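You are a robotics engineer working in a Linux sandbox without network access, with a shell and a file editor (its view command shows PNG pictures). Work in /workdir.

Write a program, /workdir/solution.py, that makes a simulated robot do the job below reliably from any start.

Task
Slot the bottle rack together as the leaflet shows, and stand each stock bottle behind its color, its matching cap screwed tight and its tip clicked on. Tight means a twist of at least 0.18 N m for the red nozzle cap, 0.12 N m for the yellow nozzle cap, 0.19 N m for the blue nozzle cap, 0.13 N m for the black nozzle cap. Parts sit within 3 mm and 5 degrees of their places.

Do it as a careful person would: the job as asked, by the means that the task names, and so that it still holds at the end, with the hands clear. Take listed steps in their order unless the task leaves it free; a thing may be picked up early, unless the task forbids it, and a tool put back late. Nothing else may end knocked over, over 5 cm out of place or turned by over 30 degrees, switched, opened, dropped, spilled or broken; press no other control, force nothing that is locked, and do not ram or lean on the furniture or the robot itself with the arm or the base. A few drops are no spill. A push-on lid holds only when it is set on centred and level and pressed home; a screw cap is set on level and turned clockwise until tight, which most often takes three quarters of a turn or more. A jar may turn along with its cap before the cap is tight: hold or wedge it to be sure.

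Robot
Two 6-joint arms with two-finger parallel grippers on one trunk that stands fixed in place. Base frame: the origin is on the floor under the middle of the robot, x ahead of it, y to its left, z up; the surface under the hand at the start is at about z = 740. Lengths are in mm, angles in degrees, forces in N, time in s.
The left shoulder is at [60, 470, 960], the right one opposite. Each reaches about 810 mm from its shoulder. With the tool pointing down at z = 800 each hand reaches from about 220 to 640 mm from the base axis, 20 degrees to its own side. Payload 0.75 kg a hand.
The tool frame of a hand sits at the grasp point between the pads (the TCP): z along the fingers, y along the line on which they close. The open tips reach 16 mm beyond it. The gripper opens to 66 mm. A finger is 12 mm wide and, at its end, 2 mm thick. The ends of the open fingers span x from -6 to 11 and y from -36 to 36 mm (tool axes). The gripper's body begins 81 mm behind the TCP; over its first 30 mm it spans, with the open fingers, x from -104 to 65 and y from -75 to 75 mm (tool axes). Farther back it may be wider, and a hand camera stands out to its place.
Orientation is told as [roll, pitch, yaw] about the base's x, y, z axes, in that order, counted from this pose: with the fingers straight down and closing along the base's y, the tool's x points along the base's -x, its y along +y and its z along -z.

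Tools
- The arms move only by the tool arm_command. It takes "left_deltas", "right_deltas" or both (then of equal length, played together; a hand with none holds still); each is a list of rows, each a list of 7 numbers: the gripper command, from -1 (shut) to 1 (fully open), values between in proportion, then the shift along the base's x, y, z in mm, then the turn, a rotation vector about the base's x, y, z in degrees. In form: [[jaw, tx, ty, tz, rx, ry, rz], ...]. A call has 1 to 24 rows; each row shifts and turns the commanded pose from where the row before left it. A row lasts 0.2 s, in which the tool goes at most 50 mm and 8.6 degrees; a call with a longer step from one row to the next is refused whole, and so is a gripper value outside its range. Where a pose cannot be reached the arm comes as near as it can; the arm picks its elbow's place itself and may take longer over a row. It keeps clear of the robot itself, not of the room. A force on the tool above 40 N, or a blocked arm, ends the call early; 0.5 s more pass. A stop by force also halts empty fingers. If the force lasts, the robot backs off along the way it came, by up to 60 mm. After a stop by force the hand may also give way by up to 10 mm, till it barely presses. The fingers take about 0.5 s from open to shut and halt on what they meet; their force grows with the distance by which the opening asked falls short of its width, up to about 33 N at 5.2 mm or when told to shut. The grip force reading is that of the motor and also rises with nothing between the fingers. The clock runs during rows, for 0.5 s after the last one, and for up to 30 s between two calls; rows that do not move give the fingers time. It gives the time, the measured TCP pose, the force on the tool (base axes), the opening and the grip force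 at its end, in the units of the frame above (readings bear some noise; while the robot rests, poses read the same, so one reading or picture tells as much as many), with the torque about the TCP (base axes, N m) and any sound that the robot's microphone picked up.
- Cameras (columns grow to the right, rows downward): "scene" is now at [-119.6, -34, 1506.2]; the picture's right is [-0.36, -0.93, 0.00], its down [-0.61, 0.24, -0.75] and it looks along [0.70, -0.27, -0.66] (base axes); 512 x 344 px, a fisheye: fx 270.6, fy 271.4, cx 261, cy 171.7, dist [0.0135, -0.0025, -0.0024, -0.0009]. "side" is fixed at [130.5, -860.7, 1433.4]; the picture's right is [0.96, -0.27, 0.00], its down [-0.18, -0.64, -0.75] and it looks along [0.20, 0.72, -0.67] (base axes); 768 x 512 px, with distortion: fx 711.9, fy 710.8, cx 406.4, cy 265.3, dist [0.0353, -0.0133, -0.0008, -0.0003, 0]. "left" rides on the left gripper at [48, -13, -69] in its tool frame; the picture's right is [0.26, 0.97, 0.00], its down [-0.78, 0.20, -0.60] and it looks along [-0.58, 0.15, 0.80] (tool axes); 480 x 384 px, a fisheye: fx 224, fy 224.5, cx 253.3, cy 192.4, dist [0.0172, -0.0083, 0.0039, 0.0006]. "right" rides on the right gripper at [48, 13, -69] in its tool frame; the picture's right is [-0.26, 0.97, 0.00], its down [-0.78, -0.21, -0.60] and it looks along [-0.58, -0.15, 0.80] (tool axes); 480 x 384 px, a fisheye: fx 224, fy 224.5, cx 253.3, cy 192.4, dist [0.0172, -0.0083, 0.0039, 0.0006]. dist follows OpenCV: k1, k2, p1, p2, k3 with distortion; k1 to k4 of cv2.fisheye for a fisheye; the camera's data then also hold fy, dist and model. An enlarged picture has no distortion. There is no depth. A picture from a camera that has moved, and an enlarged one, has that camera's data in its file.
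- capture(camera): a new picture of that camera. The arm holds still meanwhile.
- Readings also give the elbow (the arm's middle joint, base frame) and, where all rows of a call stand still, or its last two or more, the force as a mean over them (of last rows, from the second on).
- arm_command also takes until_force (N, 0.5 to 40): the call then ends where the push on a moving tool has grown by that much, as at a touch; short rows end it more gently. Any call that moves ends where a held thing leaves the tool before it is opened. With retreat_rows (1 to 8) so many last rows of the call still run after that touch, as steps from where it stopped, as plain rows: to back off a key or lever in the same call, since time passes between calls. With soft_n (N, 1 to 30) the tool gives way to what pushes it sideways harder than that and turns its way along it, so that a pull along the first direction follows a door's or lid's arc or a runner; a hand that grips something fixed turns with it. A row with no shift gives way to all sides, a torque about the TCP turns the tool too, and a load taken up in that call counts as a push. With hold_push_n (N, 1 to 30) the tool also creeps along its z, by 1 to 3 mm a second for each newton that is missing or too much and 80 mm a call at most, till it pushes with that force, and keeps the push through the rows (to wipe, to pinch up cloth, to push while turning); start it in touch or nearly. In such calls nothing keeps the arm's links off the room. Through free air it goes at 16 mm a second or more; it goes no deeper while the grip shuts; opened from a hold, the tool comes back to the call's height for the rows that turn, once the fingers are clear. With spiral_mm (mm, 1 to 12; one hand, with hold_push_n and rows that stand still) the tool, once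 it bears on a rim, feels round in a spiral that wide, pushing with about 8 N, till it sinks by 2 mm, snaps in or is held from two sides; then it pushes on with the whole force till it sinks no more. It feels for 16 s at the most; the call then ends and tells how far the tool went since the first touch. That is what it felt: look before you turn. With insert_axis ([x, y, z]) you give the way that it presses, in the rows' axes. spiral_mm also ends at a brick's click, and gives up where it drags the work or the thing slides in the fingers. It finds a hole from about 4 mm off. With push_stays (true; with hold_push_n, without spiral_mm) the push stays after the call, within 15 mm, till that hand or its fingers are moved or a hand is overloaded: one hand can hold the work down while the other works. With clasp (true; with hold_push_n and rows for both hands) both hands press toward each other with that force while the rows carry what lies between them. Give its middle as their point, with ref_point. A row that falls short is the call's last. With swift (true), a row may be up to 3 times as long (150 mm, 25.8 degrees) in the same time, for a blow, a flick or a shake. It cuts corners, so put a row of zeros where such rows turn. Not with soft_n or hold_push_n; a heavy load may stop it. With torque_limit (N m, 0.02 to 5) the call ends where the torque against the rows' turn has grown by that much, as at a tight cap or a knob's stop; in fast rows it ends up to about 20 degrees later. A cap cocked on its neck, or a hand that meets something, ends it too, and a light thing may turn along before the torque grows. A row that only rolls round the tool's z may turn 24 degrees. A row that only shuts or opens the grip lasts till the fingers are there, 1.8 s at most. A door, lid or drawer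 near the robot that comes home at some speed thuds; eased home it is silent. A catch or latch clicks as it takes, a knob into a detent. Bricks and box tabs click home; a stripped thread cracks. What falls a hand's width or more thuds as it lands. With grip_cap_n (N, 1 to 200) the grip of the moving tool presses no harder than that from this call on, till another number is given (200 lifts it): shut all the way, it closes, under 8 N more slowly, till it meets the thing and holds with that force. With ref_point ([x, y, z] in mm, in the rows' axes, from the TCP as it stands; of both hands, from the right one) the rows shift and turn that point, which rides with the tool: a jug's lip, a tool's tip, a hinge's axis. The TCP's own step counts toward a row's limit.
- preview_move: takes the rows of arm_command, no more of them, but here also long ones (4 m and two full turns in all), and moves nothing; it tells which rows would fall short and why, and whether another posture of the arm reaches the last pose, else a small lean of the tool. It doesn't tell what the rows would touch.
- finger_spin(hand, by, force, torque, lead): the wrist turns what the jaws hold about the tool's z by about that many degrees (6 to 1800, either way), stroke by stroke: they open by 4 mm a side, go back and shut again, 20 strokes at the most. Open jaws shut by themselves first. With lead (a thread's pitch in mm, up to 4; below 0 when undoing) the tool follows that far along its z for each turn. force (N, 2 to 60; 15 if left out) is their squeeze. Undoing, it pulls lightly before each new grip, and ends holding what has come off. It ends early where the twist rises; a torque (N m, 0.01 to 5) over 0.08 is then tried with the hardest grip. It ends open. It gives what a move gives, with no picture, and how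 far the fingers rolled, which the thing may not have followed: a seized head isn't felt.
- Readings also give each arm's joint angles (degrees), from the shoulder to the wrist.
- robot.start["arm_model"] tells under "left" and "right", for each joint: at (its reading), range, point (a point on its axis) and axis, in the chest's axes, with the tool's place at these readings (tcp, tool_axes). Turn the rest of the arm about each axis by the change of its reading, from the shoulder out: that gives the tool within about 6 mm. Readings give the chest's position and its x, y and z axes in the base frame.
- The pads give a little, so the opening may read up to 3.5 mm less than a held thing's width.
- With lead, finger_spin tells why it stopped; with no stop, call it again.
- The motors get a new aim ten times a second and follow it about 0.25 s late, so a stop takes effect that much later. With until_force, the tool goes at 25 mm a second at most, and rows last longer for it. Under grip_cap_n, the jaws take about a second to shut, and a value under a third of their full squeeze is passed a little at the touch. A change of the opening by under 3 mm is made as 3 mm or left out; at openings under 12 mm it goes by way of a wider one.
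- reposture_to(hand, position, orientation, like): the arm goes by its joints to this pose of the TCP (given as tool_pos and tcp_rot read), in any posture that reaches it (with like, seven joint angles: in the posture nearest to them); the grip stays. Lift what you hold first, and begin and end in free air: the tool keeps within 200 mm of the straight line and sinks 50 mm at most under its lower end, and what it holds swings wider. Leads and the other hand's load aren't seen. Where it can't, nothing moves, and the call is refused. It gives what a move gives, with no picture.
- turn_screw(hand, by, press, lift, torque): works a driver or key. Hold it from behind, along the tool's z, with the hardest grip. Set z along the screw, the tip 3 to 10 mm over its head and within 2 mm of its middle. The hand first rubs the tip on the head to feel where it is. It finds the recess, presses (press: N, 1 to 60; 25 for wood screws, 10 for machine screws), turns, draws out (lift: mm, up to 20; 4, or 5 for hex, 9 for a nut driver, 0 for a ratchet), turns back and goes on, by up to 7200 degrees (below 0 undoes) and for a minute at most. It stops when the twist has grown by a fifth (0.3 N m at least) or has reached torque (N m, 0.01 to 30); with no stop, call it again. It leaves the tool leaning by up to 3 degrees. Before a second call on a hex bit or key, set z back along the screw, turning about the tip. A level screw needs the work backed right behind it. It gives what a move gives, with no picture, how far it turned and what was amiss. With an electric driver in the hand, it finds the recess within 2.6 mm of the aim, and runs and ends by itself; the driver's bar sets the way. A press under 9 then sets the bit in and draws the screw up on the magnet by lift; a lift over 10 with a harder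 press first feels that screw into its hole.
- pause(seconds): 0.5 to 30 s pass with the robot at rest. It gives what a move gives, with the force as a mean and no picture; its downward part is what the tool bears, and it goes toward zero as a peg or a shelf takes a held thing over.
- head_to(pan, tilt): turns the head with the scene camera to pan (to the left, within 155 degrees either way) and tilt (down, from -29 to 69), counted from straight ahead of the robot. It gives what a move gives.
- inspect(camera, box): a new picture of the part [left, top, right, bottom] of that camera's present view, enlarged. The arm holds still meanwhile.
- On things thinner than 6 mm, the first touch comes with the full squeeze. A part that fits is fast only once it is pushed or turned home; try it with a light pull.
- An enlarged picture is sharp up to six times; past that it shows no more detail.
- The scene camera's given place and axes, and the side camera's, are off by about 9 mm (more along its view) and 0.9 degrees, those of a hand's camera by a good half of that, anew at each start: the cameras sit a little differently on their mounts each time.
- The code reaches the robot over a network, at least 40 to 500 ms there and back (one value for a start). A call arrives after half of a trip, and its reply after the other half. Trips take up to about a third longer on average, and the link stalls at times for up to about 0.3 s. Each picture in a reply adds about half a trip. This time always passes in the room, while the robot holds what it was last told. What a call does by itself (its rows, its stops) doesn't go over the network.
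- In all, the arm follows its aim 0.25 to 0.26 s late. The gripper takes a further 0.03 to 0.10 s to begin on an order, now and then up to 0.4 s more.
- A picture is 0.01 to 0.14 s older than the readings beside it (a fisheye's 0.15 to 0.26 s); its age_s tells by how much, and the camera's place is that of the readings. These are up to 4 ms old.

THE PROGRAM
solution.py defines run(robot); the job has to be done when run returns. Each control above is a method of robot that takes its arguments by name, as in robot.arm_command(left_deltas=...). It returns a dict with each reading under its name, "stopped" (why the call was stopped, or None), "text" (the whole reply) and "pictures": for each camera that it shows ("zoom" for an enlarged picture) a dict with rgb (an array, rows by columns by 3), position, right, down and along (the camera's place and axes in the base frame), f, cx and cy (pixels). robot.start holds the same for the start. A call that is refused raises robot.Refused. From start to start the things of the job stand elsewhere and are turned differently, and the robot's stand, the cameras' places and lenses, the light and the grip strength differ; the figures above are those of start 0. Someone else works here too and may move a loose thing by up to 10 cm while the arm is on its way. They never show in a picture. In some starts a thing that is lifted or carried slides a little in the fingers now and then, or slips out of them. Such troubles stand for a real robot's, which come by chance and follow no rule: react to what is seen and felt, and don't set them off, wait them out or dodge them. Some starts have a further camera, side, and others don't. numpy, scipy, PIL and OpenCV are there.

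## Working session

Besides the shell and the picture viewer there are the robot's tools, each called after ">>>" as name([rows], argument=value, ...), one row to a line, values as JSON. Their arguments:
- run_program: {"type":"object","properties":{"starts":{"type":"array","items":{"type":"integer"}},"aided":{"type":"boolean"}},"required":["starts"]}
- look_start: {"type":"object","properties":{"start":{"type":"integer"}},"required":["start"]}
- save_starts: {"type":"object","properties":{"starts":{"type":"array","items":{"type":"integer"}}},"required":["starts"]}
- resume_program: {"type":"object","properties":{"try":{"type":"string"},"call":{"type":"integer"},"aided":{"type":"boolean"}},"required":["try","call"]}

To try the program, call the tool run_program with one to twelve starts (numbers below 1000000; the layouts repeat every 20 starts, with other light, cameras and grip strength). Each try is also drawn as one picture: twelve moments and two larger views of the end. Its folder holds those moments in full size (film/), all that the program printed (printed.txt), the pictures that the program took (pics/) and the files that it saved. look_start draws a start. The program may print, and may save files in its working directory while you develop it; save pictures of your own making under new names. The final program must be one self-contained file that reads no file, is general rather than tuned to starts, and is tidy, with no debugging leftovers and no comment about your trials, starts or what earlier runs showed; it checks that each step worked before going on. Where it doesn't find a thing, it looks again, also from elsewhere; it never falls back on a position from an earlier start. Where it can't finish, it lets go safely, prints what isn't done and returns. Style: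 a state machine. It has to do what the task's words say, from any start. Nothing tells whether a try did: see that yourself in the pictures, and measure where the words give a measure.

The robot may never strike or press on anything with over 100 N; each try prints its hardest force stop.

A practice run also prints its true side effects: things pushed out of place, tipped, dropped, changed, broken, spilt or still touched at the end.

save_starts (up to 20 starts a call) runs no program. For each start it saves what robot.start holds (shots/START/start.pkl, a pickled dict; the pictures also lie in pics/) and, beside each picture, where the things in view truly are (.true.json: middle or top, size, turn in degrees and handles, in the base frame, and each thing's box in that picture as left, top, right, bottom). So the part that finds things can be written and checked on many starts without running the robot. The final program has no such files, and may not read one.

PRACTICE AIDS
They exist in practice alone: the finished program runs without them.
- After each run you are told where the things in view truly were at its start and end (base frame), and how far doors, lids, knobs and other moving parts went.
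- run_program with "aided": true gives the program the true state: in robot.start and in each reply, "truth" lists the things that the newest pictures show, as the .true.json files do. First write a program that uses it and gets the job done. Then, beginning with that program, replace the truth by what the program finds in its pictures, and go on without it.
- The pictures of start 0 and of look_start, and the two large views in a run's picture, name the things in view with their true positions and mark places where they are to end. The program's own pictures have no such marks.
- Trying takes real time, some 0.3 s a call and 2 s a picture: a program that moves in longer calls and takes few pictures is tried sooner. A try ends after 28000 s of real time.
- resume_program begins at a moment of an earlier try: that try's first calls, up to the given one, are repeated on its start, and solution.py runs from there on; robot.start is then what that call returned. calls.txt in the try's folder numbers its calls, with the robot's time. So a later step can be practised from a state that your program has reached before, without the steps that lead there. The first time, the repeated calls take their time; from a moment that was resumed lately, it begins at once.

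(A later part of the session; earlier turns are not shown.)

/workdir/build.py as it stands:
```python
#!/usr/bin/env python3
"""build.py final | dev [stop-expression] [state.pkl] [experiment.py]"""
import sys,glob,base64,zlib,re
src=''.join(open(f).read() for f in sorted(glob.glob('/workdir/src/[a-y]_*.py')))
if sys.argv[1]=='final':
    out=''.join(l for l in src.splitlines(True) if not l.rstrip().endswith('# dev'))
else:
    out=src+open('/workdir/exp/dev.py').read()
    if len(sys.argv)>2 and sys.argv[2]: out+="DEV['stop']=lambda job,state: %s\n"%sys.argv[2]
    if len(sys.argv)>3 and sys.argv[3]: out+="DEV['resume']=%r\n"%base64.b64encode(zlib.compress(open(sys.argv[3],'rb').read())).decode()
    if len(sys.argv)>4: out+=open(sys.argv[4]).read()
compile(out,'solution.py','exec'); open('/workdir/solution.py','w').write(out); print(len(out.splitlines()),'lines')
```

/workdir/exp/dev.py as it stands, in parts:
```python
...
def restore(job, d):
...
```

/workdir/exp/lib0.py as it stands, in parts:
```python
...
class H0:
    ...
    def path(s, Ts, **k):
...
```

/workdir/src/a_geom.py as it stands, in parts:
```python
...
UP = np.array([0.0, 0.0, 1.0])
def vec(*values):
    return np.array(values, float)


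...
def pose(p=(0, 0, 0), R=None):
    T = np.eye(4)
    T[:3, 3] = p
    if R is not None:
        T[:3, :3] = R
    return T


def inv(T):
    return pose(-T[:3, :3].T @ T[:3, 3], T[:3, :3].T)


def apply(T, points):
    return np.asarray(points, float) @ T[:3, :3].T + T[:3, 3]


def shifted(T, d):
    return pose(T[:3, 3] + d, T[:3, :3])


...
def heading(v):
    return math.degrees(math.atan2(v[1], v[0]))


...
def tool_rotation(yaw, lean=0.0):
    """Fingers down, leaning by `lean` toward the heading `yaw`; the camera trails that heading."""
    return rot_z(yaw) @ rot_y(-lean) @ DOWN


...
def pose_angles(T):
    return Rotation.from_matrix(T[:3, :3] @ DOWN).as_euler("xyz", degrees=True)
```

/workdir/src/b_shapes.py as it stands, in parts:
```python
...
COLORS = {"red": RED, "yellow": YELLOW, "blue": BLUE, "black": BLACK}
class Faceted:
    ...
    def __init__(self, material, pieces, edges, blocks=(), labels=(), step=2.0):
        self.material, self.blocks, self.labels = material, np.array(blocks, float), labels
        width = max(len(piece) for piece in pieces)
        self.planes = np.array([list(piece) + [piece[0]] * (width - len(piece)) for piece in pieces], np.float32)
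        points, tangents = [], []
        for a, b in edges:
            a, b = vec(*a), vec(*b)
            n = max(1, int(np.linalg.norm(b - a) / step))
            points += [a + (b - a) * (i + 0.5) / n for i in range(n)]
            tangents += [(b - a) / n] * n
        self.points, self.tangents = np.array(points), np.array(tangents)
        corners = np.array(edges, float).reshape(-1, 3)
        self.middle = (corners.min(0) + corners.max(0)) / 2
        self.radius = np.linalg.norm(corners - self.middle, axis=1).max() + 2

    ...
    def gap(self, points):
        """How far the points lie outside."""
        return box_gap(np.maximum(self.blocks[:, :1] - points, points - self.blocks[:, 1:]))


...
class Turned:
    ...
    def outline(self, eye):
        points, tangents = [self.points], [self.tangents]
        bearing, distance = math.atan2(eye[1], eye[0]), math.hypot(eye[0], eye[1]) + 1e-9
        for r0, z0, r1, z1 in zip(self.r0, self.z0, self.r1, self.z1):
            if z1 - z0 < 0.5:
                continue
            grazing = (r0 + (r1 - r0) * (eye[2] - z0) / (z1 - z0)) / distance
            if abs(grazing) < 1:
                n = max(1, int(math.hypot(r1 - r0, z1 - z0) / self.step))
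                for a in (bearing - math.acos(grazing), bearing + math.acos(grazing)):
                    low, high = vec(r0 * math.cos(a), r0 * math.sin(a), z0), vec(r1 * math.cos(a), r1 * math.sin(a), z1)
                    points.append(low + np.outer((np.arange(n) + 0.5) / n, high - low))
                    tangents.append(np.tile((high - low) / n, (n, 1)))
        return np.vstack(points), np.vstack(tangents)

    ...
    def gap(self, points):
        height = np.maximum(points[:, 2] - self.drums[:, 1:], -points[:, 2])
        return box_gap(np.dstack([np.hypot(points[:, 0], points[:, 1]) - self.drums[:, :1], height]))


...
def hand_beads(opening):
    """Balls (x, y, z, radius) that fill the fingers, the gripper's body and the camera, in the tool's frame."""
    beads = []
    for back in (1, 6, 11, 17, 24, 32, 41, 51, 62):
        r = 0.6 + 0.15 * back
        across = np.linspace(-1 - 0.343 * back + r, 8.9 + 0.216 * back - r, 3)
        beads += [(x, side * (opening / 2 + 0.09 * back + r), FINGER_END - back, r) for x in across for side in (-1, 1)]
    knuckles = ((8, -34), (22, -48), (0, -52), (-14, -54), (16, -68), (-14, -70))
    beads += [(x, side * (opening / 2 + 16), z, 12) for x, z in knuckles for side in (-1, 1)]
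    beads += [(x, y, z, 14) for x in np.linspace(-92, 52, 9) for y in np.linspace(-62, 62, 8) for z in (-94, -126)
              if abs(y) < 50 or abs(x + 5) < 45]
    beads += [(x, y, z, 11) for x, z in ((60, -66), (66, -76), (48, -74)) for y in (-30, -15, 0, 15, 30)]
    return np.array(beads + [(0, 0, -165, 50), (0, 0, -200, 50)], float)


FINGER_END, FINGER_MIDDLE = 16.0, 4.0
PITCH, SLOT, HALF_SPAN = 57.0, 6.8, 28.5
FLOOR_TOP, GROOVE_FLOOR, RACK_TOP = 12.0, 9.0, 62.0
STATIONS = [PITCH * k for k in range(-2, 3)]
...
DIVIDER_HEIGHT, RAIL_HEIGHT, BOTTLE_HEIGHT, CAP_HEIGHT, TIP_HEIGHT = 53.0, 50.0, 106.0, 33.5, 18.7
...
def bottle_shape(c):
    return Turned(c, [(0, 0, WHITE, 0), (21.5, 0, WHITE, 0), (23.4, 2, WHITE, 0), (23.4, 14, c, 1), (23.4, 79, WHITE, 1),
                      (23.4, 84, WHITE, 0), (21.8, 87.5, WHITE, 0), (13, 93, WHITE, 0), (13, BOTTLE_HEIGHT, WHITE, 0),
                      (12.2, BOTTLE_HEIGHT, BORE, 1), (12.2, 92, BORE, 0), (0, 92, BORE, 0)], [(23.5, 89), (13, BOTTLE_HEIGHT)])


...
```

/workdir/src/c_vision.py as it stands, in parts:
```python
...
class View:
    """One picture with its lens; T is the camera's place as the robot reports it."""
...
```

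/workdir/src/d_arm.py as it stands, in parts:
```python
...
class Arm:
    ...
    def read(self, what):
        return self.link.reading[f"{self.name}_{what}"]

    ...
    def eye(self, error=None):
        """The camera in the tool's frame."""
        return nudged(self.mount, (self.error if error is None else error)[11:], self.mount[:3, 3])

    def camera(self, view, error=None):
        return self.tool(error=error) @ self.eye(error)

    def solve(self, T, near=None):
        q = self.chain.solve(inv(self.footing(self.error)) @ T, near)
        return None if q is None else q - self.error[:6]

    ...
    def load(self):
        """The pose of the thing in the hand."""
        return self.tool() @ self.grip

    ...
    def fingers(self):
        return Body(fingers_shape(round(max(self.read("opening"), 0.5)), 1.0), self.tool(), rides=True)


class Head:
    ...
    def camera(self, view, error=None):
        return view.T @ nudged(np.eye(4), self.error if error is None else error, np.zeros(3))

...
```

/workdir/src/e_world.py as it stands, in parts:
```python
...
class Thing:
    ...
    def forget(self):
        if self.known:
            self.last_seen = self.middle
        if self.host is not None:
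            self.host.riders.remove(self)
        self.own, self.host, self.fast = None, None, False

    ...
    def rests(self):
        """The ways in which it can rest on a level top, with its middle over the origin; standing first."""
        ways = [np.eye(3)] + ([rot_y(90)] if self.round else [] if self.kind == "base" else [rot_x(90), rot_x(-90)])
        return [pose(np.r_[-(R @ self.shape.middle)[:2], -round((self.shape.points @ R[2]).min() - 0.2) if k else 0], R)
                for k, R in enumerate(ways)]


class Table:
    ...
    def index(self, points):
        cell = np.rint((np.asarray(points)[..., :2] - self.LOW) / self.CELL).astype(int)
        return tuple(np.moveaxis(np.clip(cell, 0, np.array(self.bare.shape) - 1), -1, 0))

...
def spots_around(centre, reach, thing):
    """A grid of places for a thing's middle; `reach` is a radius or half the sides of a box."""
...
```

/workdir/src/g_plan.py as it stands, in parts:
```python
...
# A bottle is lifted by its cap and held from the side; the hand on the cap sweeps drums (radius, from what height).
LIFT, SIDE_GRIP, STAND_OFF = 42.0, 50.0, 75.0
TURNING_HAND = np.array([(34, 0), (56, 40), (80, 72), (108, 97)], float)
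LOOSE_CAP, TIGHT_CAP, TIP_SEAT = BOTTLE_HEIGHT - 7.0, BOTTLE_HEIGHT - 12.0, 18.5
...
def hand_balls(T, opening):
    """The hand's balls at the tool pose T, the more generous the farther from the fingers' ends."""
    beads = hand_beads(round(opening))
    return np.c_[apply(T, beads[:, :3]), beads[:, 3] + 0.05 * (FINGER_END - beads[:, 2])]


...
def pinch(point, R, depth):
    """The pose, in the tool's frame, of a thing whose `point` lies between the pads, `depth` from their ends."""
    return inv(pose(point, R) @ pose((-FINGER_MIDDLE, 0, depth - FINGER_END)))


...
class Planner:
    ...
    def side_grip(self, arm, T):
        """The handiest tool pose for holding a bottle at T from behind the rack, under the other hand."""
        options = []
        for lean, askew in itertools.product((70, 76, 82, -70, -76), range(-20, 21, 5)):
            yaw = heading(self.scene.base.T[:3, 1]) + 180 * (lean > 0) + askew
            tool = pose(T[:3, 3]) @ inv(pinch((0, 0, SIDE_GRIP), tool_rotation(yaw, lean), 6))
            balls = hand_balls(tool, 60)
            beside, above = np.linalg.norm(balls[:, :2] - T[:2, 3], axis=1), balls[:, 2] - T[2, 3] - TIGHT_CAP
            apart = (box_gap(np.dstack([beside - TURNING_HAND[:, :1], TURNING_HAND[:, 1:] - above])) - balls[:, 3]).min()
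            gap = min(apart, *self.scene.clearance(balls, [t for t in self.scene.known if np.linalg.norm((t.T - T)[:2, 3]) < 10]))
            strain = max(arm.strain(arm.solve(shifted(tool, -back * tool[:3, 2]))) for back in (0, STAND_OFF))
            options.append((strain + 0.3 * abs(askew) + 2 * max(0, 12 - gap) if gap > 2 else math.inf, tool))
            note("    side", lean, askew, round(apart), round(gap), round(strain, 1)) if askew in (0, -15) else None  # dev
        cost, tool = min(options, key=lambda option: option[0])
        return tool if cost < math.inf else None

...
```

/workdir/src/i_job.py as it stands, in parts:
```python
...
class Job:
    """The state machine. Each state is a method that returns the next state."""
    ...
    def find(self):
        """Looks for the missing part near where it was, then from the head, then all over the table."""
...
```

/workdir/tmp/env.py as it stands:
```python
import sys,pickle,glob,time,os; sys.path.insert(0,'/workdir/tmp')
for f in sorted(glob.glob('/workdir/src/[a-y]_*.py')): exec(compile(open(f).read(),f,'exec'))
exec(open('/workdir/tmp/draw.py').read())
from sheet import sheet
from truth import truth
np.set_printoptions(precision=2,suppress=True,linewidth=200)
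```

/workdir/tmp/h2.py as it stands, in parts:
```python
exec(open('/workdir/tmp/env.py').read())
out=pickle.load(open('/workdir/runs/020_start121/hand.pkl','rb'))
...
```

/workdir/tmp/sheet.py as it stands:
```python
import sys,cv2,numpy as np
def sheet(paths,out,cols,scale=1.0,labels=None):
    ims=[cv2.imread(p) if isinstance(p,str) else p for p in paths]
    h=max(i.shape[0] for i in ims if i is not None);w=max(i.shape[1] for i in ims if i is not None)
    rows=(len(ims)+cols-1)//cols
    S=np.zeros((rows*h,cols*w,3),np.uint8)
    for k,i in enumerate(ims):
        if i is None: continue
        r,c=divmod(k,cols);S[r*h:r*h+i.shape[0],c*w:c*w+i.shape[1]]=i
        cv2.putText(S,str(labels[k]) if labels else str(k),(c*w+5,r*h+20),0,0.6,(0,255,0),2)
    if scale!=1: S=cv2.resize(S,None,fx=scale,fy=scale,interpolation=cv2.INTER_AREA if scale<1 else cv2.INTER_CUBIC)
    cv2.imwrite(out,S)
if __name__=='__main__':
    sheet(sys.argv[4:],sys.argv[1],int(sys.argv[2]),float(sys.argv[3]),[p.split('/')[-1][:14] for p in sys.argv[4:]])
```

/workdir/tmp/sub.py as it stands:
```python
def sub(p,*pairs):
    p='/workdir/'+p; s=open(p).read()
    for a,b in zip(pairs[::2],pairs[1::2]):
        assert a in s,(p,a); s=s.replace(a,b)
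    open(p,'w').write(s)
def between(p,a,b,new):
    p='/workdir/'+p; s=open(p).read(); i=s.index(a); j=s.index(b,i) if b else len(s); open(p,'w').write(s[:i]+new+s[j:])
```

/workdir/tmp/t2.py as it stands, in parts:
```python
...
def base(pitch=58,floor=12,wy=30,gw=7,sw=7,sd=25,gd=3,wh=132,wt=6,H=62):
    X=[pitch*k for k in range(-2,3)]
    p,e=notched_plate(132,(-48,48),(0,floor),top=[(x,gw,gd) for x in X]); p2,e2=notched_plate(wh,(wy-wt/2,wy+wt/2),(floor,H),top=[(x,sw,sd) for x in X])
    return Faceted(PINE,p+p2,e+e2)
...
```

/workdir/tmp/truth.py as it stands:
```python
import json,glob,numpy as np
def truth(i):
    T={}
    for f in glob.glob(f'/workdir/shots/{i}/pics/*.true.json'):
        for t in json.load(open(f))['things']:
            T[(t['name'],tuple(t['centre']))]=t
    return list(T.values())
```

View /tmp/v.png

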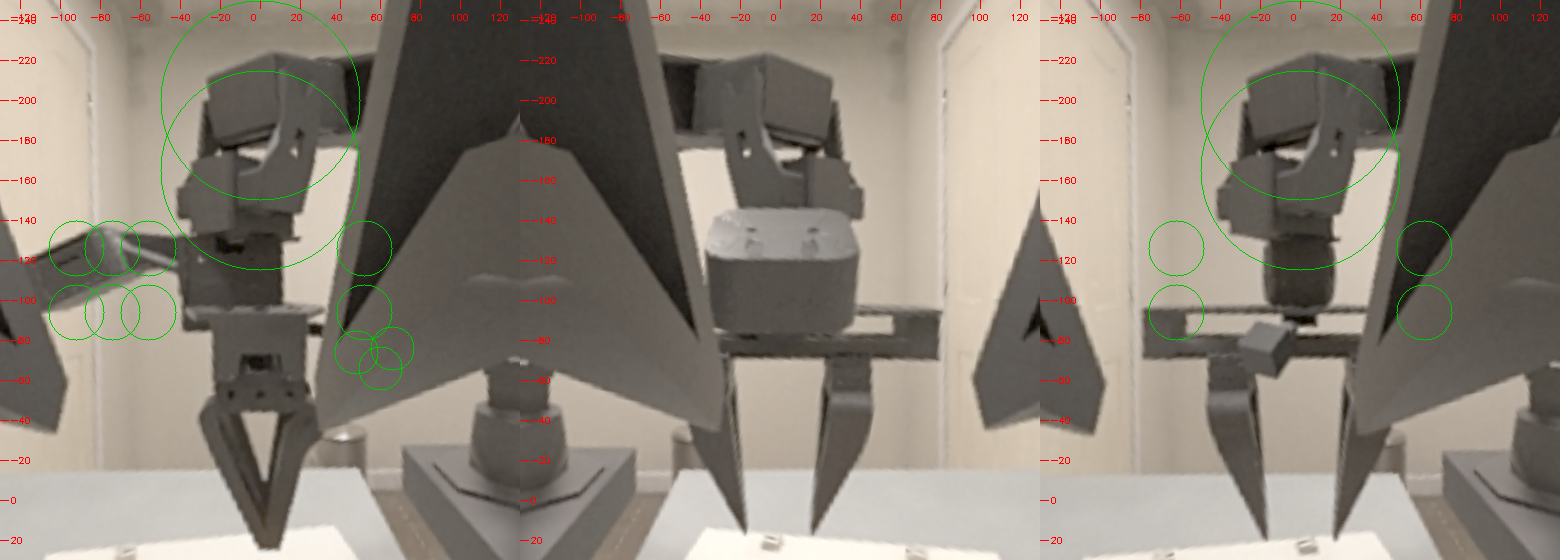

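```bash
cd /workdir; export OMP_NUM_THREADS=1 OPENBLAS_NUM_THREADS=1; python3 - <<'EOF'
import sys; sys.path.insert(0,'/workdir/tmp')
from sub import sub, between
s=open('src/b_shapes.py').read()
a=s.index("    beads += [(x, y, z, 14) for x in np.linspace(-92"); b=s.index("\n\nFINGER_END, FINGER_MIDDLE")
s=s[:a]+'''    beads += [(x, y, -88, 13) for x in (-14, 14) for y in np.linspace(-64, 64, 8)]
    beads += [(x, y, z, 16) for x, z in ((-52, -122), (-74, -118), (-95, -114)) for y in (-10, 10)]
    beads += [(54, y, -77, 13) for y in (-15, 0, 15)]
    return np.array(beads + [(0, 0, z, 40) for z in (-120, -160, -200)], float)
'''+s[b:]
open('src/b_shapes.py','w').write(s)
sub('src/g_plan.py', "[(34, 0), (56, 40), (80, 72), (108, 97)]", "[(34, 0), (55, 40), (69, 80), (80, 89), (116, 112)]", "(70, 76, 82, -70, -76)", "(76, 82, 88)", "42.0, 50.0, 75.0", "44.0, 47.0, 75.0")
EOF
./build.py dev "" runs/017_start121/state_0964.pkl exp/x2.py
```

```text
2330 lines
```

>>> resume_program(try="017_start121", call=964, aided=true)

```text
start 121: the program ran to its end; ended at 1406 s after 0 calls; force stops 0; side effects: none; picture: runs/021_start121/film.png
truly, at the start (base frame, mm): bottle rack base middle [468.0, 47.0, 771.0], turned 89.0 degrees; labeled front rail middle [453.0, 477.0, 773.0], turned -11.0 degrees; slotted divider middle [367.0, 422.0, 774.0], turned -101.0 degrees; slotted divider middle [357.0, 368.0, 774.0], turned -101.0 degrees; slotted divider middle [346.0, 313.0, 774.0], turned -101.0 degrees; slotted divider middle [509.0, 369.0, 774.0], turned -101.0 degrees; slotted divider middle [499.0, 315.0, 774.0], turned -101.0 degrees; red stock bottle middle [565.0, -193.0, 801.0], turned -86.0 degrees; yellow stock bottle middle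 [481.0, -199.0, 801.0], turned -86.0 degrees; blue stock bottle middle [572.0, -293.0, 801.0], turned -86.0 degrees; black stock bottle middle [477.0, -307.0, 801.0], turned -119.0 degrees; red nozzle cap middle [394.0, -219.0, 765.0], turned -69.0 degrees; red nozzle tip middle [316.0, -351.0, 757.0], turned -86.0 degrees; yellow nozzle cap middle [396.0, -345.0, 765.0], turned -86.0 degrees; yellow nozzle tip middle [312.0, -291.0, 757.0], turned -86.0 degrees; blue nozzle cap middle [383.0, -166.0, 765.0], turned -86.0 degrees
truly, at the end (base frame, mm): bottle rack base middle [368.0, 41.0, 771.0], turned -144.0 degrees; labeled front rail middle [351.0, 65.0, 777.0], turned 36.0 degrees; slotted divider middle [276.0, -25.0, 775.0], turned -144.0 degrees; slotted divider middle [369.0, 42.0, 775.0], turned -144.0 degrees; slotted divider middle [415.0, 75.0, 775.0], turned -144.0 degrees; slotted divider middle [322.0, 8.0, 775.0], turned -144.0 degrees; slotted divider middle [461.0, 109.0, 775.0], turned -144.0 degrees; red stock bottle middle [435.0, 92.0, 805.0], turned -108.0 degrees; yellow stock bottle middle [392.0, 61.0, 805.0], turned -76.0 degrees; blue stock bottle middle [346.0, 27.0, 805.0], turned -100.0 degrees; black stock bottle middle [299.0, -7.0, 805.0], turned -38.0 degrees; red nozzle cap middle [435.0, 92.0, 864.0], turned 45.0 degrees; red nozzle tip middle [316.0, -351.0, 757.0], turned -86.0 degrees; yellow nozzle cap middle [392.0, 61.0, 864.0], turned -33.0 degrees; yellow nozzle tip middle [312.0, -291.0, 757.0], turned -86.0 degrees; blue nozzle cap middle [346.0, 27.0, 864.0], turned -154.0 degrees
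```

```bash
cd /workdir; export OMP_NUM_THREADS=1 OPENBLAS_NUM_THREADS=1; head -7 runs/021_start121/log.txt | cut -c1-200; cat > tmp/st.py <<'EOF'
exec(open('/workdir/tmp/env.py').read())
exec(open('/workdir/exp/dev.py').read())
def note(*a): print(*a)
def seen(*a): pass
def load_state(path):
    name,d=pickle.load(open(path,'rb'))
    class P: start=d['start']; Refused=KeyError
    job=Job(P); restore(job,d); return job
def picture_of(run,n,cam):
    import json
    f=[g for g in glob.glob('/workdir/runs/%s/pics/*_%s.json'%(run,cam)) if int(os.path.basename(g).split('_')[0])==n][0]
    d=json.load(open(f)); d['rgb']=cv2.imread(f[:-4]+'png')[:,:,::-1]; return d
EOF
cat > tmp/h3.py <<'EOF'
exec(open('/workdir/tmp/st.py').read())
job=load_state('/workdir/runs/017_start121/state_0964.pkl'); sc=job.scene; arm=job.hands.right
T=shifted(sc.bottles['blue'].T,UP*LIFT)
tool = pose(T[:3, 3]) @ inv(pinch((0, 0, SIDE_GRIP), tool_rotation(heading(sc.base.T[:3, 1]) + 180, 82), 6))
balls=hand_balls(tool,60)
for t in sc.known:
    g=t.shape.gap(apply(inv(t.T),balls[:,:3]))-balls[:,3]
    if g.min()<10: print(t.name,g.min().round(1),hand_beads(60)[g.argmin()], apply(inv(sc.base.T),t.T[:3,3]))
EOF
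python3 tmp/h3.py; head -c 700 runs/017_start121/pics/968_left.json; ls runs/017_start121/pics | sort -n | tail -150 | head -30 | tr '\n' ' '
```

```text
[964 0]     side 76 -15 -3 -5 10.2
[964 0]     side 76 0 -3 -3 9.0
[964 0]     side 82 -15 14 -7 10.7
[964 0]     side 82 0 14 -2 9.4
[964 0]     side 88 -15 30 -10 11.1
[964 0]     side 88 0 30 -2 9.8
[964 0] SIDE None
yellow bottle -1.6 [  9.42 -34.68  -1.     3.15] [-29.52  -0.95  13.25]
blue bottle 6.4 [  8.7  -32.04  10.     1.5 ] [27.08 -1.08 13.  ]
black bottle -1.9 [ 9.42 34.68 -1.    3.15] [85.72 -0.05 12.67]
yellow cap 4.9 [ -3.68 -34.68  -1.     3.15] [-30.2   -2.56 106.76]
black cap 4.5 [-3.68 34.68 -1.    3.15] [ 84.26  -1.68 106.02]
{"position": [299.1, -53.4, 954.9], "right": [-0.9989, 0.0391, 0.0282], "down": [0.0482, 0.807, 0.5887], "along": [0.0003, 0.5893, -0.8079], "f": 224.0, "cx": 253.3, "cy": 192.4, "fy": 224.5, "dist": [0.0172, -0.0083, 0.0039, 0.0006], "model": "fisheye", "age_s": 0.162}1179_right.json 1179_right.png 1180_right.json 1180_right.png 1185_right.json 1185_right.png 1187_right.json 1187_right.png 1189_right.json 1189_right.png 1193_scene.json 1193_scene.png 1194_zoom.json 1194_zoom.png 1195_zoom.json 1195_zoom.png 1196_zoom.json 1196_zoom.png 1197_zoom.json 1197_zoom.png 1198_zoom.json 1198_zoom.png 1199_zoom.json 1199_zoom.png 1201_right.json 1201_right.png 1202_right.json 1202_right.png 1207_right.json 1207_right.png 
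```

```bash
cd /workdir; export OMP_NUM_THREADS=1 OPENBLAS_NUM_THREADS=1; python3 - <<'EOF'
import sys; sys.path.insert(0,'/workdir/tmp')
from sub import sub, between
sub('src/g_plan.py', "44.0, 47.0, 75.0", "45.0, 52.0, 75.0", "hand_balls(tool, 60)", "hand_balls(tool, 55)", "(76, 82, 88)", "(79, 83, 87)")
s=open('exp/x2.py').read().replace('(58)','(55)'); open('exp/x2.py','w').write(s)
EOF
cat > tmp/h3.py <<'EOF'
exec(open('/workdir/tmp/st.py').read())
job=load_state('/workdir/runs/017_start121/state_0964.pkl'); sc=job.scene; arm=job.hands.right
for c in ('blue','yellow'):
    T=job.planner.side_grip(arm,shifted(sc.bottles[c].T,UP*LIFT)); print(None if T is None else arm.solve(T))
EOF
python3 tmp/h3.py; ./build.py dev "" runs/017_start121/state_0964.pkl exp/x2.py
```

```text
    side 79 -15 3 -1 10.4
    side 79 0 3 2 9.2
    side 83 -15 14 -2 10.7
    side 83 0 14 2 9.5
    side 87 -15 24 -4 11.0
    side 87 0 24 1 9.7
[  38.08   57.84   67.92   83.41   84.15 -124.6 ]
    side 79 -15 3 -1 9.8
    side 79 0 3 2 inf
    side 83 -15 14 -2 10.2
    side 83 0 14 1 inf
    side 87 -15 24 -4 10.5
    side 87 0 24 0 inf
None
2330 lines
```

```bash
cd /workdir; export OMP_NUM_THREADS=1 OPENBLAS_NUM_THREADS=1; python3 - <<'EOF'
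import sys; sys.path.insert(0,'/workdir/tmp')
from sub import sub, between
sub('src/b_shapes.py', "[(23.5, 89), (13, BOTTLE_HEIGHT)])", "[(23.4, 85), (20.5, 89), (13, BOTTLE_HEIGHT)])")
sub('src/g_plan.py', "if gap > 2 else math.inf, tool))", "if gap > -1 else math.inf, tool))", "range(-20, 21, 5)", "range(-16, 17, 4)", "in (0, -15)", "in (0, -12)")
EOF
python3 tmp/h3.py; ./build.py dev "" runs/017_start121/state_0964.pkl exp/x2.py
```

```text
    side 79 -12 3 1 10.1
    side 79 0 3 3 9.2
    side 83 -12 14 0 10.4
    side 83 0 14 4 9.5
    side 87 -12 24 -1 10.7
    side 87 0 24 4 9.7
[  37.8    59.73   67.19   86.68   86.58 -126.2 ]
    side 79 -12 3 1 9.6
    side 79 0 3 3 inf
    side 83 -12 14 0 9.9
    side 83 0 14 2 inf
    side 87 -12 24 -2 10.2
    side 87 0 24 2 inf
[  38.14   63.59   55.52   86.22   78.07 -117.12]
2330 lines
```

>>> resume_program(try="017_start121", call=964, aided=true)

```text
start 121: the program ran to its end; ended at 1473 s after 54 calls; force stops 0; side effects: rack bottle blue is still touched; rack cap blue is still touched; picture: runs/022_start121/film.png
truly, at the start (base frame, mm): bottle rack base middle [468.0, 47.0, 771.0], turned 89.0 degrees; labeled front rail middle [453.0, 477.0, 773.0], turned -11.0 degrees; slotted divider middle [367.0, 422.0, 774.0], turned -101.0 degrees; slotted divider middle [357.0, 368.0, 774.0], turned -101.0 degrees; slotted divider middle [346.0, 313.0, 774.0], turned -101.0 degrees; slotted divider middle [509.0, 369.0, 774.0], turned -101.0 degrees; slotted divider middle [499.0, 315.0, 774.0], turned -101.0 degrees; red stock bottle middle [565.0, -193.0, 801.0], turned -86.0 degrees; yellow stock bottle middle [481.0, -199.0, 801.0], turned -86.0 degrees; blue stock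 bottle middle [572.0, -293.0, 801.0], turned -86.0 degrees; black stock bottle middle [477.0, -307.0, 801.0], turned -119.0 degrees; red nozzle cap middle [394.0, -219.0, 765.0], turned -69.0 degrees; red nozzle tip middle [316.0, -351.0, 757.0], turned -86.0 degrees; yellow nozzle cap middle [396.0, -345.0, 765.0], turned -86.0 degrees; yellow nozzle tip middle [312.0, -291.0, 757.0], turned -86.0 degrees; blue nozzle cap middle [383.0, -166.0, 765.0], turned -86.0 degrees
truly, at the end (base frame, mm): bottle rack base middle [369.0, 41.0, 771.0], turned -144.0 degrees; labeled front rail middle [352.0, 65.0, 777.0], turned 36.0 degrees; slotted divider middle [276.0, -25.0, 775.0], turned -144.0 degrees; slotted divider middle [369.0, 42.0, 775.0], turned -144.0 degrees; slotted divider middle [415.0, 75.0, 775.0], turned -144.0 degrees; slotted divider middle [322.0, 8.0, 775.0], turned -144.0 degrees; slotted divider middle [461.0, 109.0, 775.0], turned -144.0 degrees; red stock bottle middle [435.0, 92.0, 805.0], turned -108.0 degrees; yellow stock bottle middle [392.0, 61.0, 805.0], turned -76.0 degrees; blue stock bottle middle [353.0, 20.0, 852.0], turned -101.0 degrees; black stock bottle middle [299.0, -7.0, 805.0], turned -38.0 degrees; red nozzle cap middle [435.0, 92.0, 864.0], turned 45.0 degrees; red nozzle tip middle [316.0, -351.0, 757.0], turned -86.0 degrees; yellow nozzle cap middle [392.0, 61.0, 864.0], turned -33.0 degrees; yellow nozzle tip middle [312.0, -291.0, 757.0], turned -86.0 degrees; blue nozzle cap middle [361.0, 12.0, 910.0], turned -174.0 degrees
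Traceback (most recent call last):
  File "solution.py", line 2260, in develop
    try: experiment(job, state) if 'experiment' in globals() else job.run(state)
         ~~~~~~~~~~^^^^^^^^^^^^
  File "solution.py", line 2313, in experiment
    arm.send([q + arm.sag + angle * clockwise] * 3)
    ~~~~~~~~^^^^^^^^^^^^^^^^^^^^^^^^^^^^^^^^^^^^^^^
  File "solution.py", line 937, in send
    raise Trouble(f"the {self.name} arm was stopped: {stopped}")
<run_path>.Trouble: the left arm was stopped: stopped in row 3 (left hand): the held thing left the tool; the commanded pose is now the measured one
```

```bash
cd /workdir; grep -v " side " runs/022_start121/log.txt | cut -c1-220 | head -70; ls runs/022_start121/ runs/022_start121/pics | tr '\n' ' '
```

```text
[964 0] SIDE [  38.   60.   67.   87.   87. -126.]
[967 1413]   look base 0.87/256 [0.4 1.3 0.4 0.1 0.2 0.3] | blue bottle 0.76/96 [1.7 1.  0.5 0.7 0.  0.3] [154]
[969 1416]   look base 0.62/216 [-0.2 -0.8  0.4 -0.1  0.1 -0.4] | blue bottle 0.60/25 [-0.7 -0.   0.5 -0.3  0.1 -0.4] | blue cap 0.74/73 [-0.6  0.4  0.3 -0.7 -1.5 -0.4] [77, 72]
[971 1419]   look base 0.69/170 [-0.1 -0.   0.5 -0.   0.2 -0. ] | blue bottle 0.47/43 [-0.8 -0.3  0.6 -0.   0.2 -0. ] | blue cap 0.83/96 [-0.2 -0.1  0.7 -0.1  2.  -0. ] [93, 96]
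[971 1419] TRUTH [('bottle rack ba', [368.0, 41.0, 771.0], -144.0, 0), ('blue stock bot', [346.0, 27.0, 805.0], -100.0, 0), ('blue nozzle ca', [346.0, 27.0, 864.0], -154.0, 0)]
[979 1429]   shut blue cap 31.0 23.7
[980 1432] lifted [-0.88  0.09 45.  ]
[981 1432]   look base 0.90/251 [ 0.   0.6 -0.  -0.1  0.3  0.4] | blue bottle 0.75/134 [ 1.5 -0.6 -0.5  0.3  0.3  0.4] [172]
[981 1432] TRUTH [('bottle rack ba', [368.0, 41.0, 771.0], -144.0, 0), ('blue stock bot', [345.0, 27.0, 850.0], -101.0, 0), ('blue nozzle ca', [346.0, 27.0, 909.0], -155.0, 0)]
[983 1434]   look base 0.93/240 [-0.4  0.2  0.5  0.2  0.4  0. ] | blue bottle 0.78/165 [ 0.3 -0.7  1.  -0.3  0.2  0. ] [191]
[987 1438]   look base 0.70/148 [-0.1 -0.2  0.7  0.1  0.3  0.3] | blue bottle 0.87/203 [ 0.7 -0.9  2.4 -0.   0.3  0.3] [139, 145]
[988 1442]   shut blue bottle 44.6 24.1
[988 1442] pinched [-0.3  -0.2   0.69 -0.07  0.07  0.  ] [0.7, -2.2, -3.9] [-3.0, -2.8, 4.2]
[990 1442] TRUTH [('bottle rack ba', [368.0, 41.0, 771.0], -144.0, 0), ('blue stock bot', [346.0, 25.0, 853.0], -100.0, 1), ('blue nozzle ca', [346.0, 26.0, 912.0], -155.0, 1)]
[991 1443]   turn 0 -0.1 0.14 -0.19 [-0.4 -0.2  0.6] 31.0 44.6
[992 1444]   turn 4 3.4 0.32 -0.25 [-0.4 -0.1  0.6] 31.0 44.6
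[993 1446]   turn 8 7.3 0.34 -0.13 [-0.4  0.1  0.6] 31.0 44.6
[994 1447]   turn 12 11.1 0.4 -0.27 [-0.4  0.3  0.6] 31.0 44.6
[995 1447] TRUTH [('blue stock bot', [346.0, 25.0, 853.0], -100.0, 1), ('blue nozzle ca', [346.0, 26.0, 912.0], -165.0, 1)]
[996 1448]   turn 16 15.2 0.49 -0.31 [-0.3  0.4  0.6] 31.0 44.6
[997 1450]   turn 20 19.0 0.47 -0.35 [0.2 0.2 0.7] 31.0 44.6
[998 1451]   turn 24 22.9 0.71 -0.45 [0.2 1.  0.7] 31.0 44.6
[999 1452]   turn 28 26.4 0.84 -0.56 [0.7 0.5 0.5] 31.0 44.6
[1000 1452] TRUTH [('blue stock bot', [347.0, 25.0, 853.0], -101.0, 1), ('blue nozzle ca', [347.0, 26.0, 912.0], -175.0, 1)]
[1001 1454]   turn 32 30.4 0.76 -0.53 [0.5 0.2 0.3] 31.4 44.6
[1002 1455]   turn 36 34.8 0.73 -0.58 [-0.1 -0.1  0.2] 31.4 44.6
[1003 1456]   turn 40 38.9 0.52 -0.43 [-0.9  0.2  0.2] 31.0 44.6
[1004 1458]   turn 44 42.8 0.55 -0.45 [-2.   0.3  0.5] 30.7 44.6
[1005 1458] TRUTH [('blue stock bot', [348.0, 25.0, 853.0], -101.0, 1), ('blue nozzle ca', [349.0, 26.0, 912.0], -175.0, 1)]
[1006 1459]   turn 48 46.8 0.66 -0.6 [-1.5 -0.1  0.5] 30.4 44.6
[1007 1460]   turn 52 50.8 0.63 -0.53 [-2.2  0.3  0.7] 30.4 44.6
[1008 1462]   turn 56 55.1 0.55 -0.48 [-2.2  0.3  0.7] 29.7 44.6
[1009 1463]   turn 60 59.2 0.3 -0.33 [-2.2  0.4  0.7] 28.7 44.6
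[1010 1463] TRUTH [('blue stock bot', [352.0, 23.0, 853.0], -101.0, 1), ('blue nozzle ca', [353.0, 23.0, 912.0], -175.0, 1)]
[1011 1465]   turn 64 63.0 0.44 -0.34 [-2.4  0.8  0.8] 28.1 44.6
[1012 1466]   turn 68 67.6 0.29 -0.26 [-2.8  1.7  0.7] 27.1 44.6
[1013 1467]   turn 72 71.4 0.35 -0.28 [-3.   2.1  0.9] 26.1 44.6
[1014 1468]   turn 76 75.6 0.32 -0.25 [-2.4  2.1  1. ] 25.1 44.6
[1015 1468] TRUTH [('blue stock bot', [353.0, 21.0, 853.0], -102.0, 2), ('blue nozzle ca', [355.0, 20.0, 912.0], -175.0, 2)]
[1016 1470]   turn 80 79.8 0.12 -0.1 [-2.   2.9  1. ] 23.8 44.6
[1017 1471]   turn 84 83.7 0.21 -0.18 [-1.3  2.9  1.3] 22.4 44.6
[1018 1473]    REPLY arm_command {'stopped': 'stopped in row 3 (left hand): the held thing left the tool; the commanded pose is now the measured one', 'stopped in row 3 (left hand)': 'the held thing left the tool; the co
[1018 1473] Traceback (most recent call last):
  File "solution.py", line 2260, in develop
    try: experiment(job, state) if 'experiment' in globals() else job.run(state)
         ~~~~~~~~~~^^^^^^^^^^^^
  File "solution.py", line 2313, in experiment
    arm.send([q + arm.sag + angle * clockwise] * 3)
    ~~~~~~~~^^^^^^^^^^^^^^^^^^^^^^^^^^^^^^^^^^^^^^^
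  File "solution.py", line 937, in send
    raise Trouble(f"the {self.name} arm was stopped: {stopped}")
<run_path>.Trouble: the left arm was stopped: stopped in row 3 (left hand): the held thing left the tool; the commanded pose is now the measured one

[1018 1473] END
runs/022_start121/: calls.txt film film.png log.txt o0967.jpg o0969.jpg o0971.jpg o0981.jpg o0983.jpg o0987.jpg pics printed.txt solution.py  runs/022_start121/pics: 1026_left.json 1026_left.png 1029_right.json 1029_right.png 1031_left.json 1031_left.png 1033_left.json 1033_left.png 1043_right.json 1043_right.png 1045_right.json 1045_right.png 1049_right.json 1049_right.png 1051_zoom.json 1051_zoom.png 1052_right.json 1052_right.png 1057_right.json 1057_right.png 1062_right.json 1062_right.png 1067_right.json 1067_right.png 1072_right.json 1072_right.png 1077_right.json 1077_right.png 
```

```bash
cd /workdir; python3 tmp/sheet.py /tmp/v.png 3 0.75 runs/022_start121/pics/1051_zoom.png runs/022_start121/o0981.jpg runs/022_start121/o0987.jpg
```

```text
(no output)
```

View /tmp/v.png

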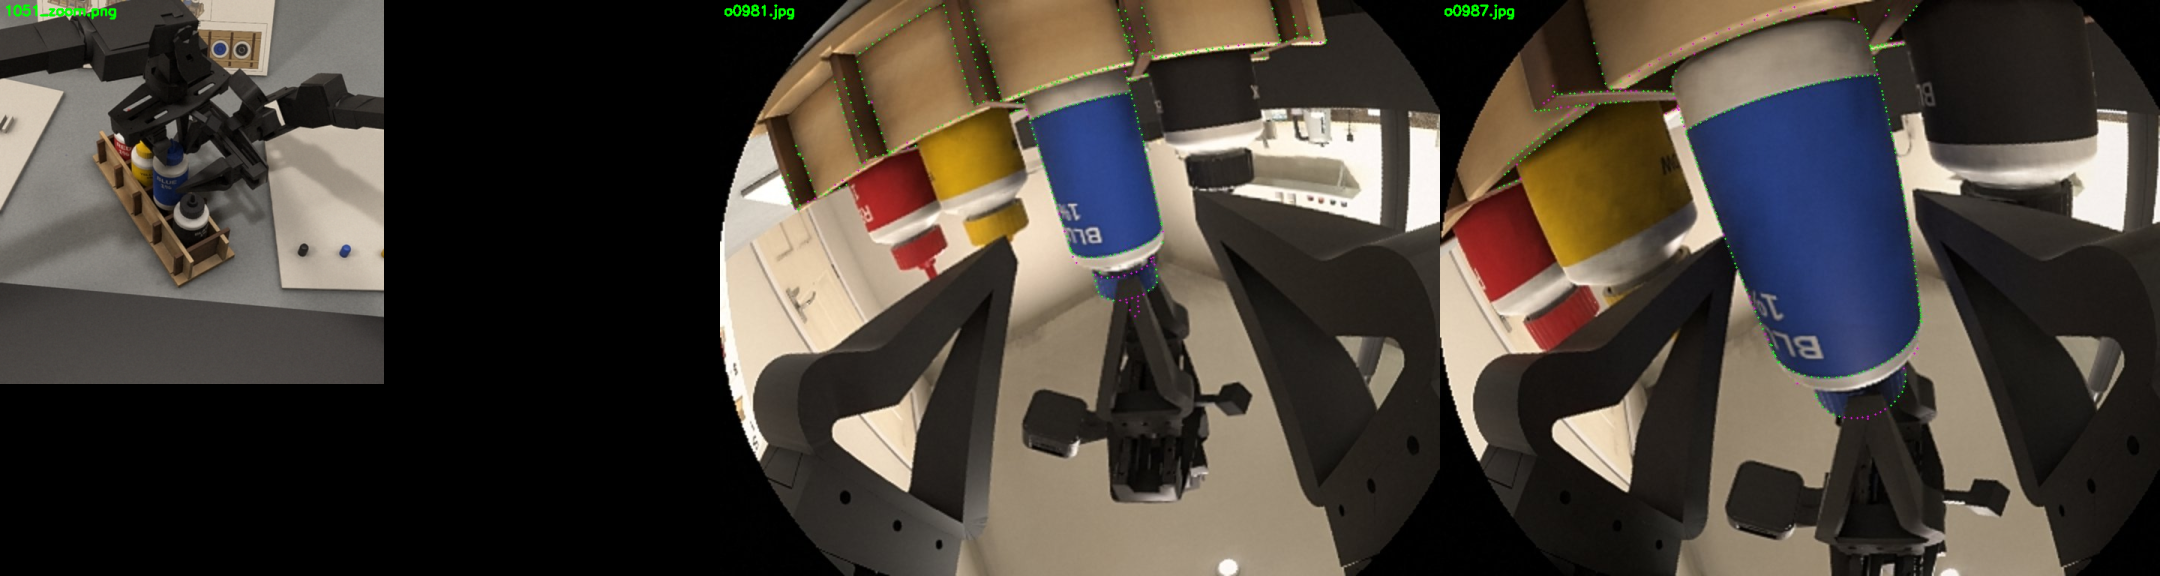

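```bash
cd /workdir; export OMP_NUM_THREADS=1 OPENBLAS_NUM_THREADS=1; python3 - <<'EOF'
import sys; sys.path.insert(0,'/workdir/tmp')
from sub import sub, between
s=open('src/b_shapes.py').read()
a=s.index("        points, tangents = [], []\n        for r, z, _, shows in profile:"); b=s.index("        bearing, distance = math.atan2(eye[1], eye[0])")
s=s[:a]+'''        points, tangents, faces, drawn = [], [], [], []
        for k, (r, z, _, shows) in enumerate(profile[1:-1], 1):
            a = np.arange(0, 2 * math.pi, step / r)
            outward = np.c_[np.cos(a), np.sin(a), np.zeros(len(a))]
            points.append(r * outward + z * UP)
            tangents.append(np.cross(UP, outward) * step)
            faces.append([(self.z1[j] - self.z0[j]) * outward - (self.r1[j] - self.r0[j]) * UP for j in (k - 1, k)])
            drawn += [bool(shows)] * len(a)
        self.points, self.tangents, self.faces, self.drawn = np.vstack(points), np.vstack(tangents), np.hstack(faces), np.array(drawn)

    def outline(self, eye):
        use = self.drawn | ((self.faces * (eye - self.points)).sum(-1).prod(0) < 0)
        points, tangents = [self.points[use]], [self.tangents[use]]
'''+s[b:]
open('src/b_shapes.py','w').write(s)
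EOF
cat >> tmp/st.py <<'EOF'
def run_pictures(run):
    """call number -> picture"""
    import json
    calls=[l.split() for l in open('/workdir/runs/%s/calls.txt'%run)]
    shots=[int(c[0]) for c in calls if c[3] in('capture','inspect')]
    files=sorted([g for g in glob.glob('/workdir/runs/%s/pics/*.json'%run) if not os.path.basename(g).startswith('000') and 'true' not in g],key=lambda g:int(os.path.basename(g).split('_')[0]))
    return dict(zip(shots[-len(files):],files))
def read_picture(f):
    import json
    d=json.load(open(f)); d['rgb']=cv2.imread(f[:-4]+'png')[:,:,::-1]; return d
def place_arm(job,arm,view,opening=66):
    T=view.T@inv(arm.mount); q=arm.chain.solve(T)
    job.link.reading=dict(job.link.reading); r=job.link.reading
    r[arm.name+'_tool_pos']=T[:3,3]; r[arm.name+'_tcp_rot']=pose_angles(T); r[arm.name+'_joint angles']=np.insert(q,2,0); r[arm.name+'_opening']=opening
EOF
cat > tmp/t7.py <<'EOF'
exec(open('/workdir/tmp/st.py').read())
job=load_state('/workdir/runs/017_start121/state_0964.pkl'); sc=job.scene; arm=job.hands.right
P=run_pictures('017_start121')
ims=[]
for n in (968,974,976,989):
    v=View(read_picture(P[n]),arm.cast); place_arm(job,arm,v)
    for c in COLORS:
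        t=sc.tips[c]; t.forget(); t0=time.time()
        m={'red':(316,-351),'yellow':(312,-291),'blue':(308,-231),'black':(304,-171)}[c]
        spots=np.c_[spots_around(vec(*m),25,t)]; spots=np.c_[spots,np.full(len(spots),748.)]
        print(n,c,[[(round(a,2),apply(T,t.shape.middle).round().tolist()) for a,T in find(v,arm.camera(v),t,spots,[arm.fingers()],[r])] for r in t.rests()],round(time.time()-t0,1))
EOF
python3 tmp/t7.py
```

```text
968 red [[(0.83, [323.0, -349.0, 757.0])], [(0.47, [323.0, -346.0, 754.0])]] 0.5
968 yellow [[(0.78, [318.0, -289.0, 757.0])], [(0.59, [318.0, -291.0, 754.0])]] 0.3
968 blue [[(0.88, [314.0, -229.0, 757.0])], [(0.86, [314.0, -228.0, 754.0])]] 0.3
968 black [[], []] 0.1
974 red [[(0.74, [323.0, -350.0, 757.0])], [(0.48, [320.0, -350.0, 754.0])]] 0.4
974 yellow [[(0.63, [319.0, -290.0, 757.0])], [(0.43, [321.0, -291.0, 754.0])]] 0.3
974 blue [[(0.78, [314.0, -230.0, 757.0])], [(0.6, [314.0, -229.0, 754.0])]] 0.3
974 black [[(0.66, [309.0, -170.0, 757.0])], [(0.65, [309.0, -169.0, 754.0])]] 0.2
976 red [[(0.69, [325.0, -349.0, 757.0])], [(0.46, [325.0, -352.0, 754.0])]] 0.3
976 yellow [[(0.66, [321.0, -289.0, 757.0])], [(0.45, [318.0, -290.0, 754.0])]] 0.3
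976 blue [[(0.74, [316.0, -229.0, 757.0])], [(0.61, [316.0, -229.0, 754.0])]] 0.3
976 black [[], [(0.65, [312.0, -167.0, 754.0])]] 0.2
989 red [[(0.82, [323.0, -349.0, 757.0])], [(0.51, [321.0, -352.0, 754.0])]] 0.3
989 yellow [[(0.76, [318.0, -289.0, 757.0])], [(0.53, [317.0, -291.0, 754.0])]] 0.3
989 blue [[(0.87, [314.0, -230.0, 757.0])], [(0.87, [314.0, -229.0, 754.0])]] 0.2
989 black [[], []] 0.1
```

```bash
cd /workdir; ./build.py dev "" runs/017_start121/state_0964.pkl
```

```text
2266 lines
```

>>> resume_program(try="017_start121", call=964, aided=true)

```text
start 121: the program ran to its end; ended at 1732 s after 243 calls; force stops 0; side effects: none; picture: runs/023_start121/film.png
truly, at the start (base frame, mm): bottle rack base middle [468.0, 47.0, 771.0], turned 89.0 degrees; labeled front rail middle [453.0, 477.0, 773.0], turned -11.0 degrees; slotted divider middle [367.0, 422.0, 774.0], turned -101.0 degrees; slotted divider middle [357.0, 368.0, 774.0], turned -101.0 degrees; slotted divider middle [346.0, 313.0, 774.0], turned -101.0 degrees; slotted divider middle [509.0, 369.0, 774.0], turned -101.0 degrees; slotted divider middle [499.0, 315.0, 774.0], turned -101.0 degrees; red stock bottle middle [565.0, -193.0, 801.0], turned -86.0 degrees; yellow stock bottle middle [481.0, -199.0, 801.0], turned -86.0 degrees; blue stock bottle middle [572.0, -293.0, 801.0], turned -86.0 degrees; black stock bottle middle [477.0, -307.0, 801.0], turned -119.0 degrees; red nozzle cap middle [394.0, -219.0, 765.0], turned -69.0 degrees; red nozzle tip middle [316.0, -351.0, 757.0], turned -86.0 degrees; yellow nozzle cap middle [396.0, -345.0, 765.0], turned -86.0 degrees; yellow nozzle tip middle [312.0, -291.0, 757.0], turned -86.0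 degrees; blue nozzle cap middle [383.0, -166.0, 765.0], turned -86.0 degrees
truly, at the end (base frame, mm): bottle rack base middle [368.0, 41.0, 771.0], turned -144.0 degrees; labeled front rail middle [352.0, 65.0, 777.0], turned 36.0 degrees; slotted divider middle [276.0, -25.0, 775.0], turned -144.0 degrees; slotted divider middle [369.0, 42.0, 775.0], turned -144.0 degrees; slotted divider middle [415.0, 75.0, 775.0], turned -144.0 degrees; slotted divider middle [322.0, 8.0, 775.0], turned -144.0 degrees; slotted divider middle [461.0, 109.0, 775.0], turned -144.0 degrees; red stock bottle middle [436.0, 92.0, 805.0], turned -108.0 degrees; yellow stock bottle middle [392.0, 61.0, 805.0], turned -73.0 degrees; blue stock bottle middle [345.0, 26.0, 805.0], turned -101.0 degrees; black stock bottle middle [298.0, -6.0, 805.0], turned -39.0 degrees; red nozzle cap middle [436.0, 92.0, 864.0], turned 45.0 degrees; red nozzle tip middle [436.0, 92.0, 875.0], turned 158.0 degrees; yellow nozzle cap middle [392.0, 61.0, 864.0], turned -29.0 degrees; yellow nozzle tip middle [392.0, 61.0, 875.0], turned 132.0 degrees; blue nozzle cap middle [345.0, 26.0, 864.0], turned -155.0 degrees
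Trouble: the yellow tip does not go into its place
```

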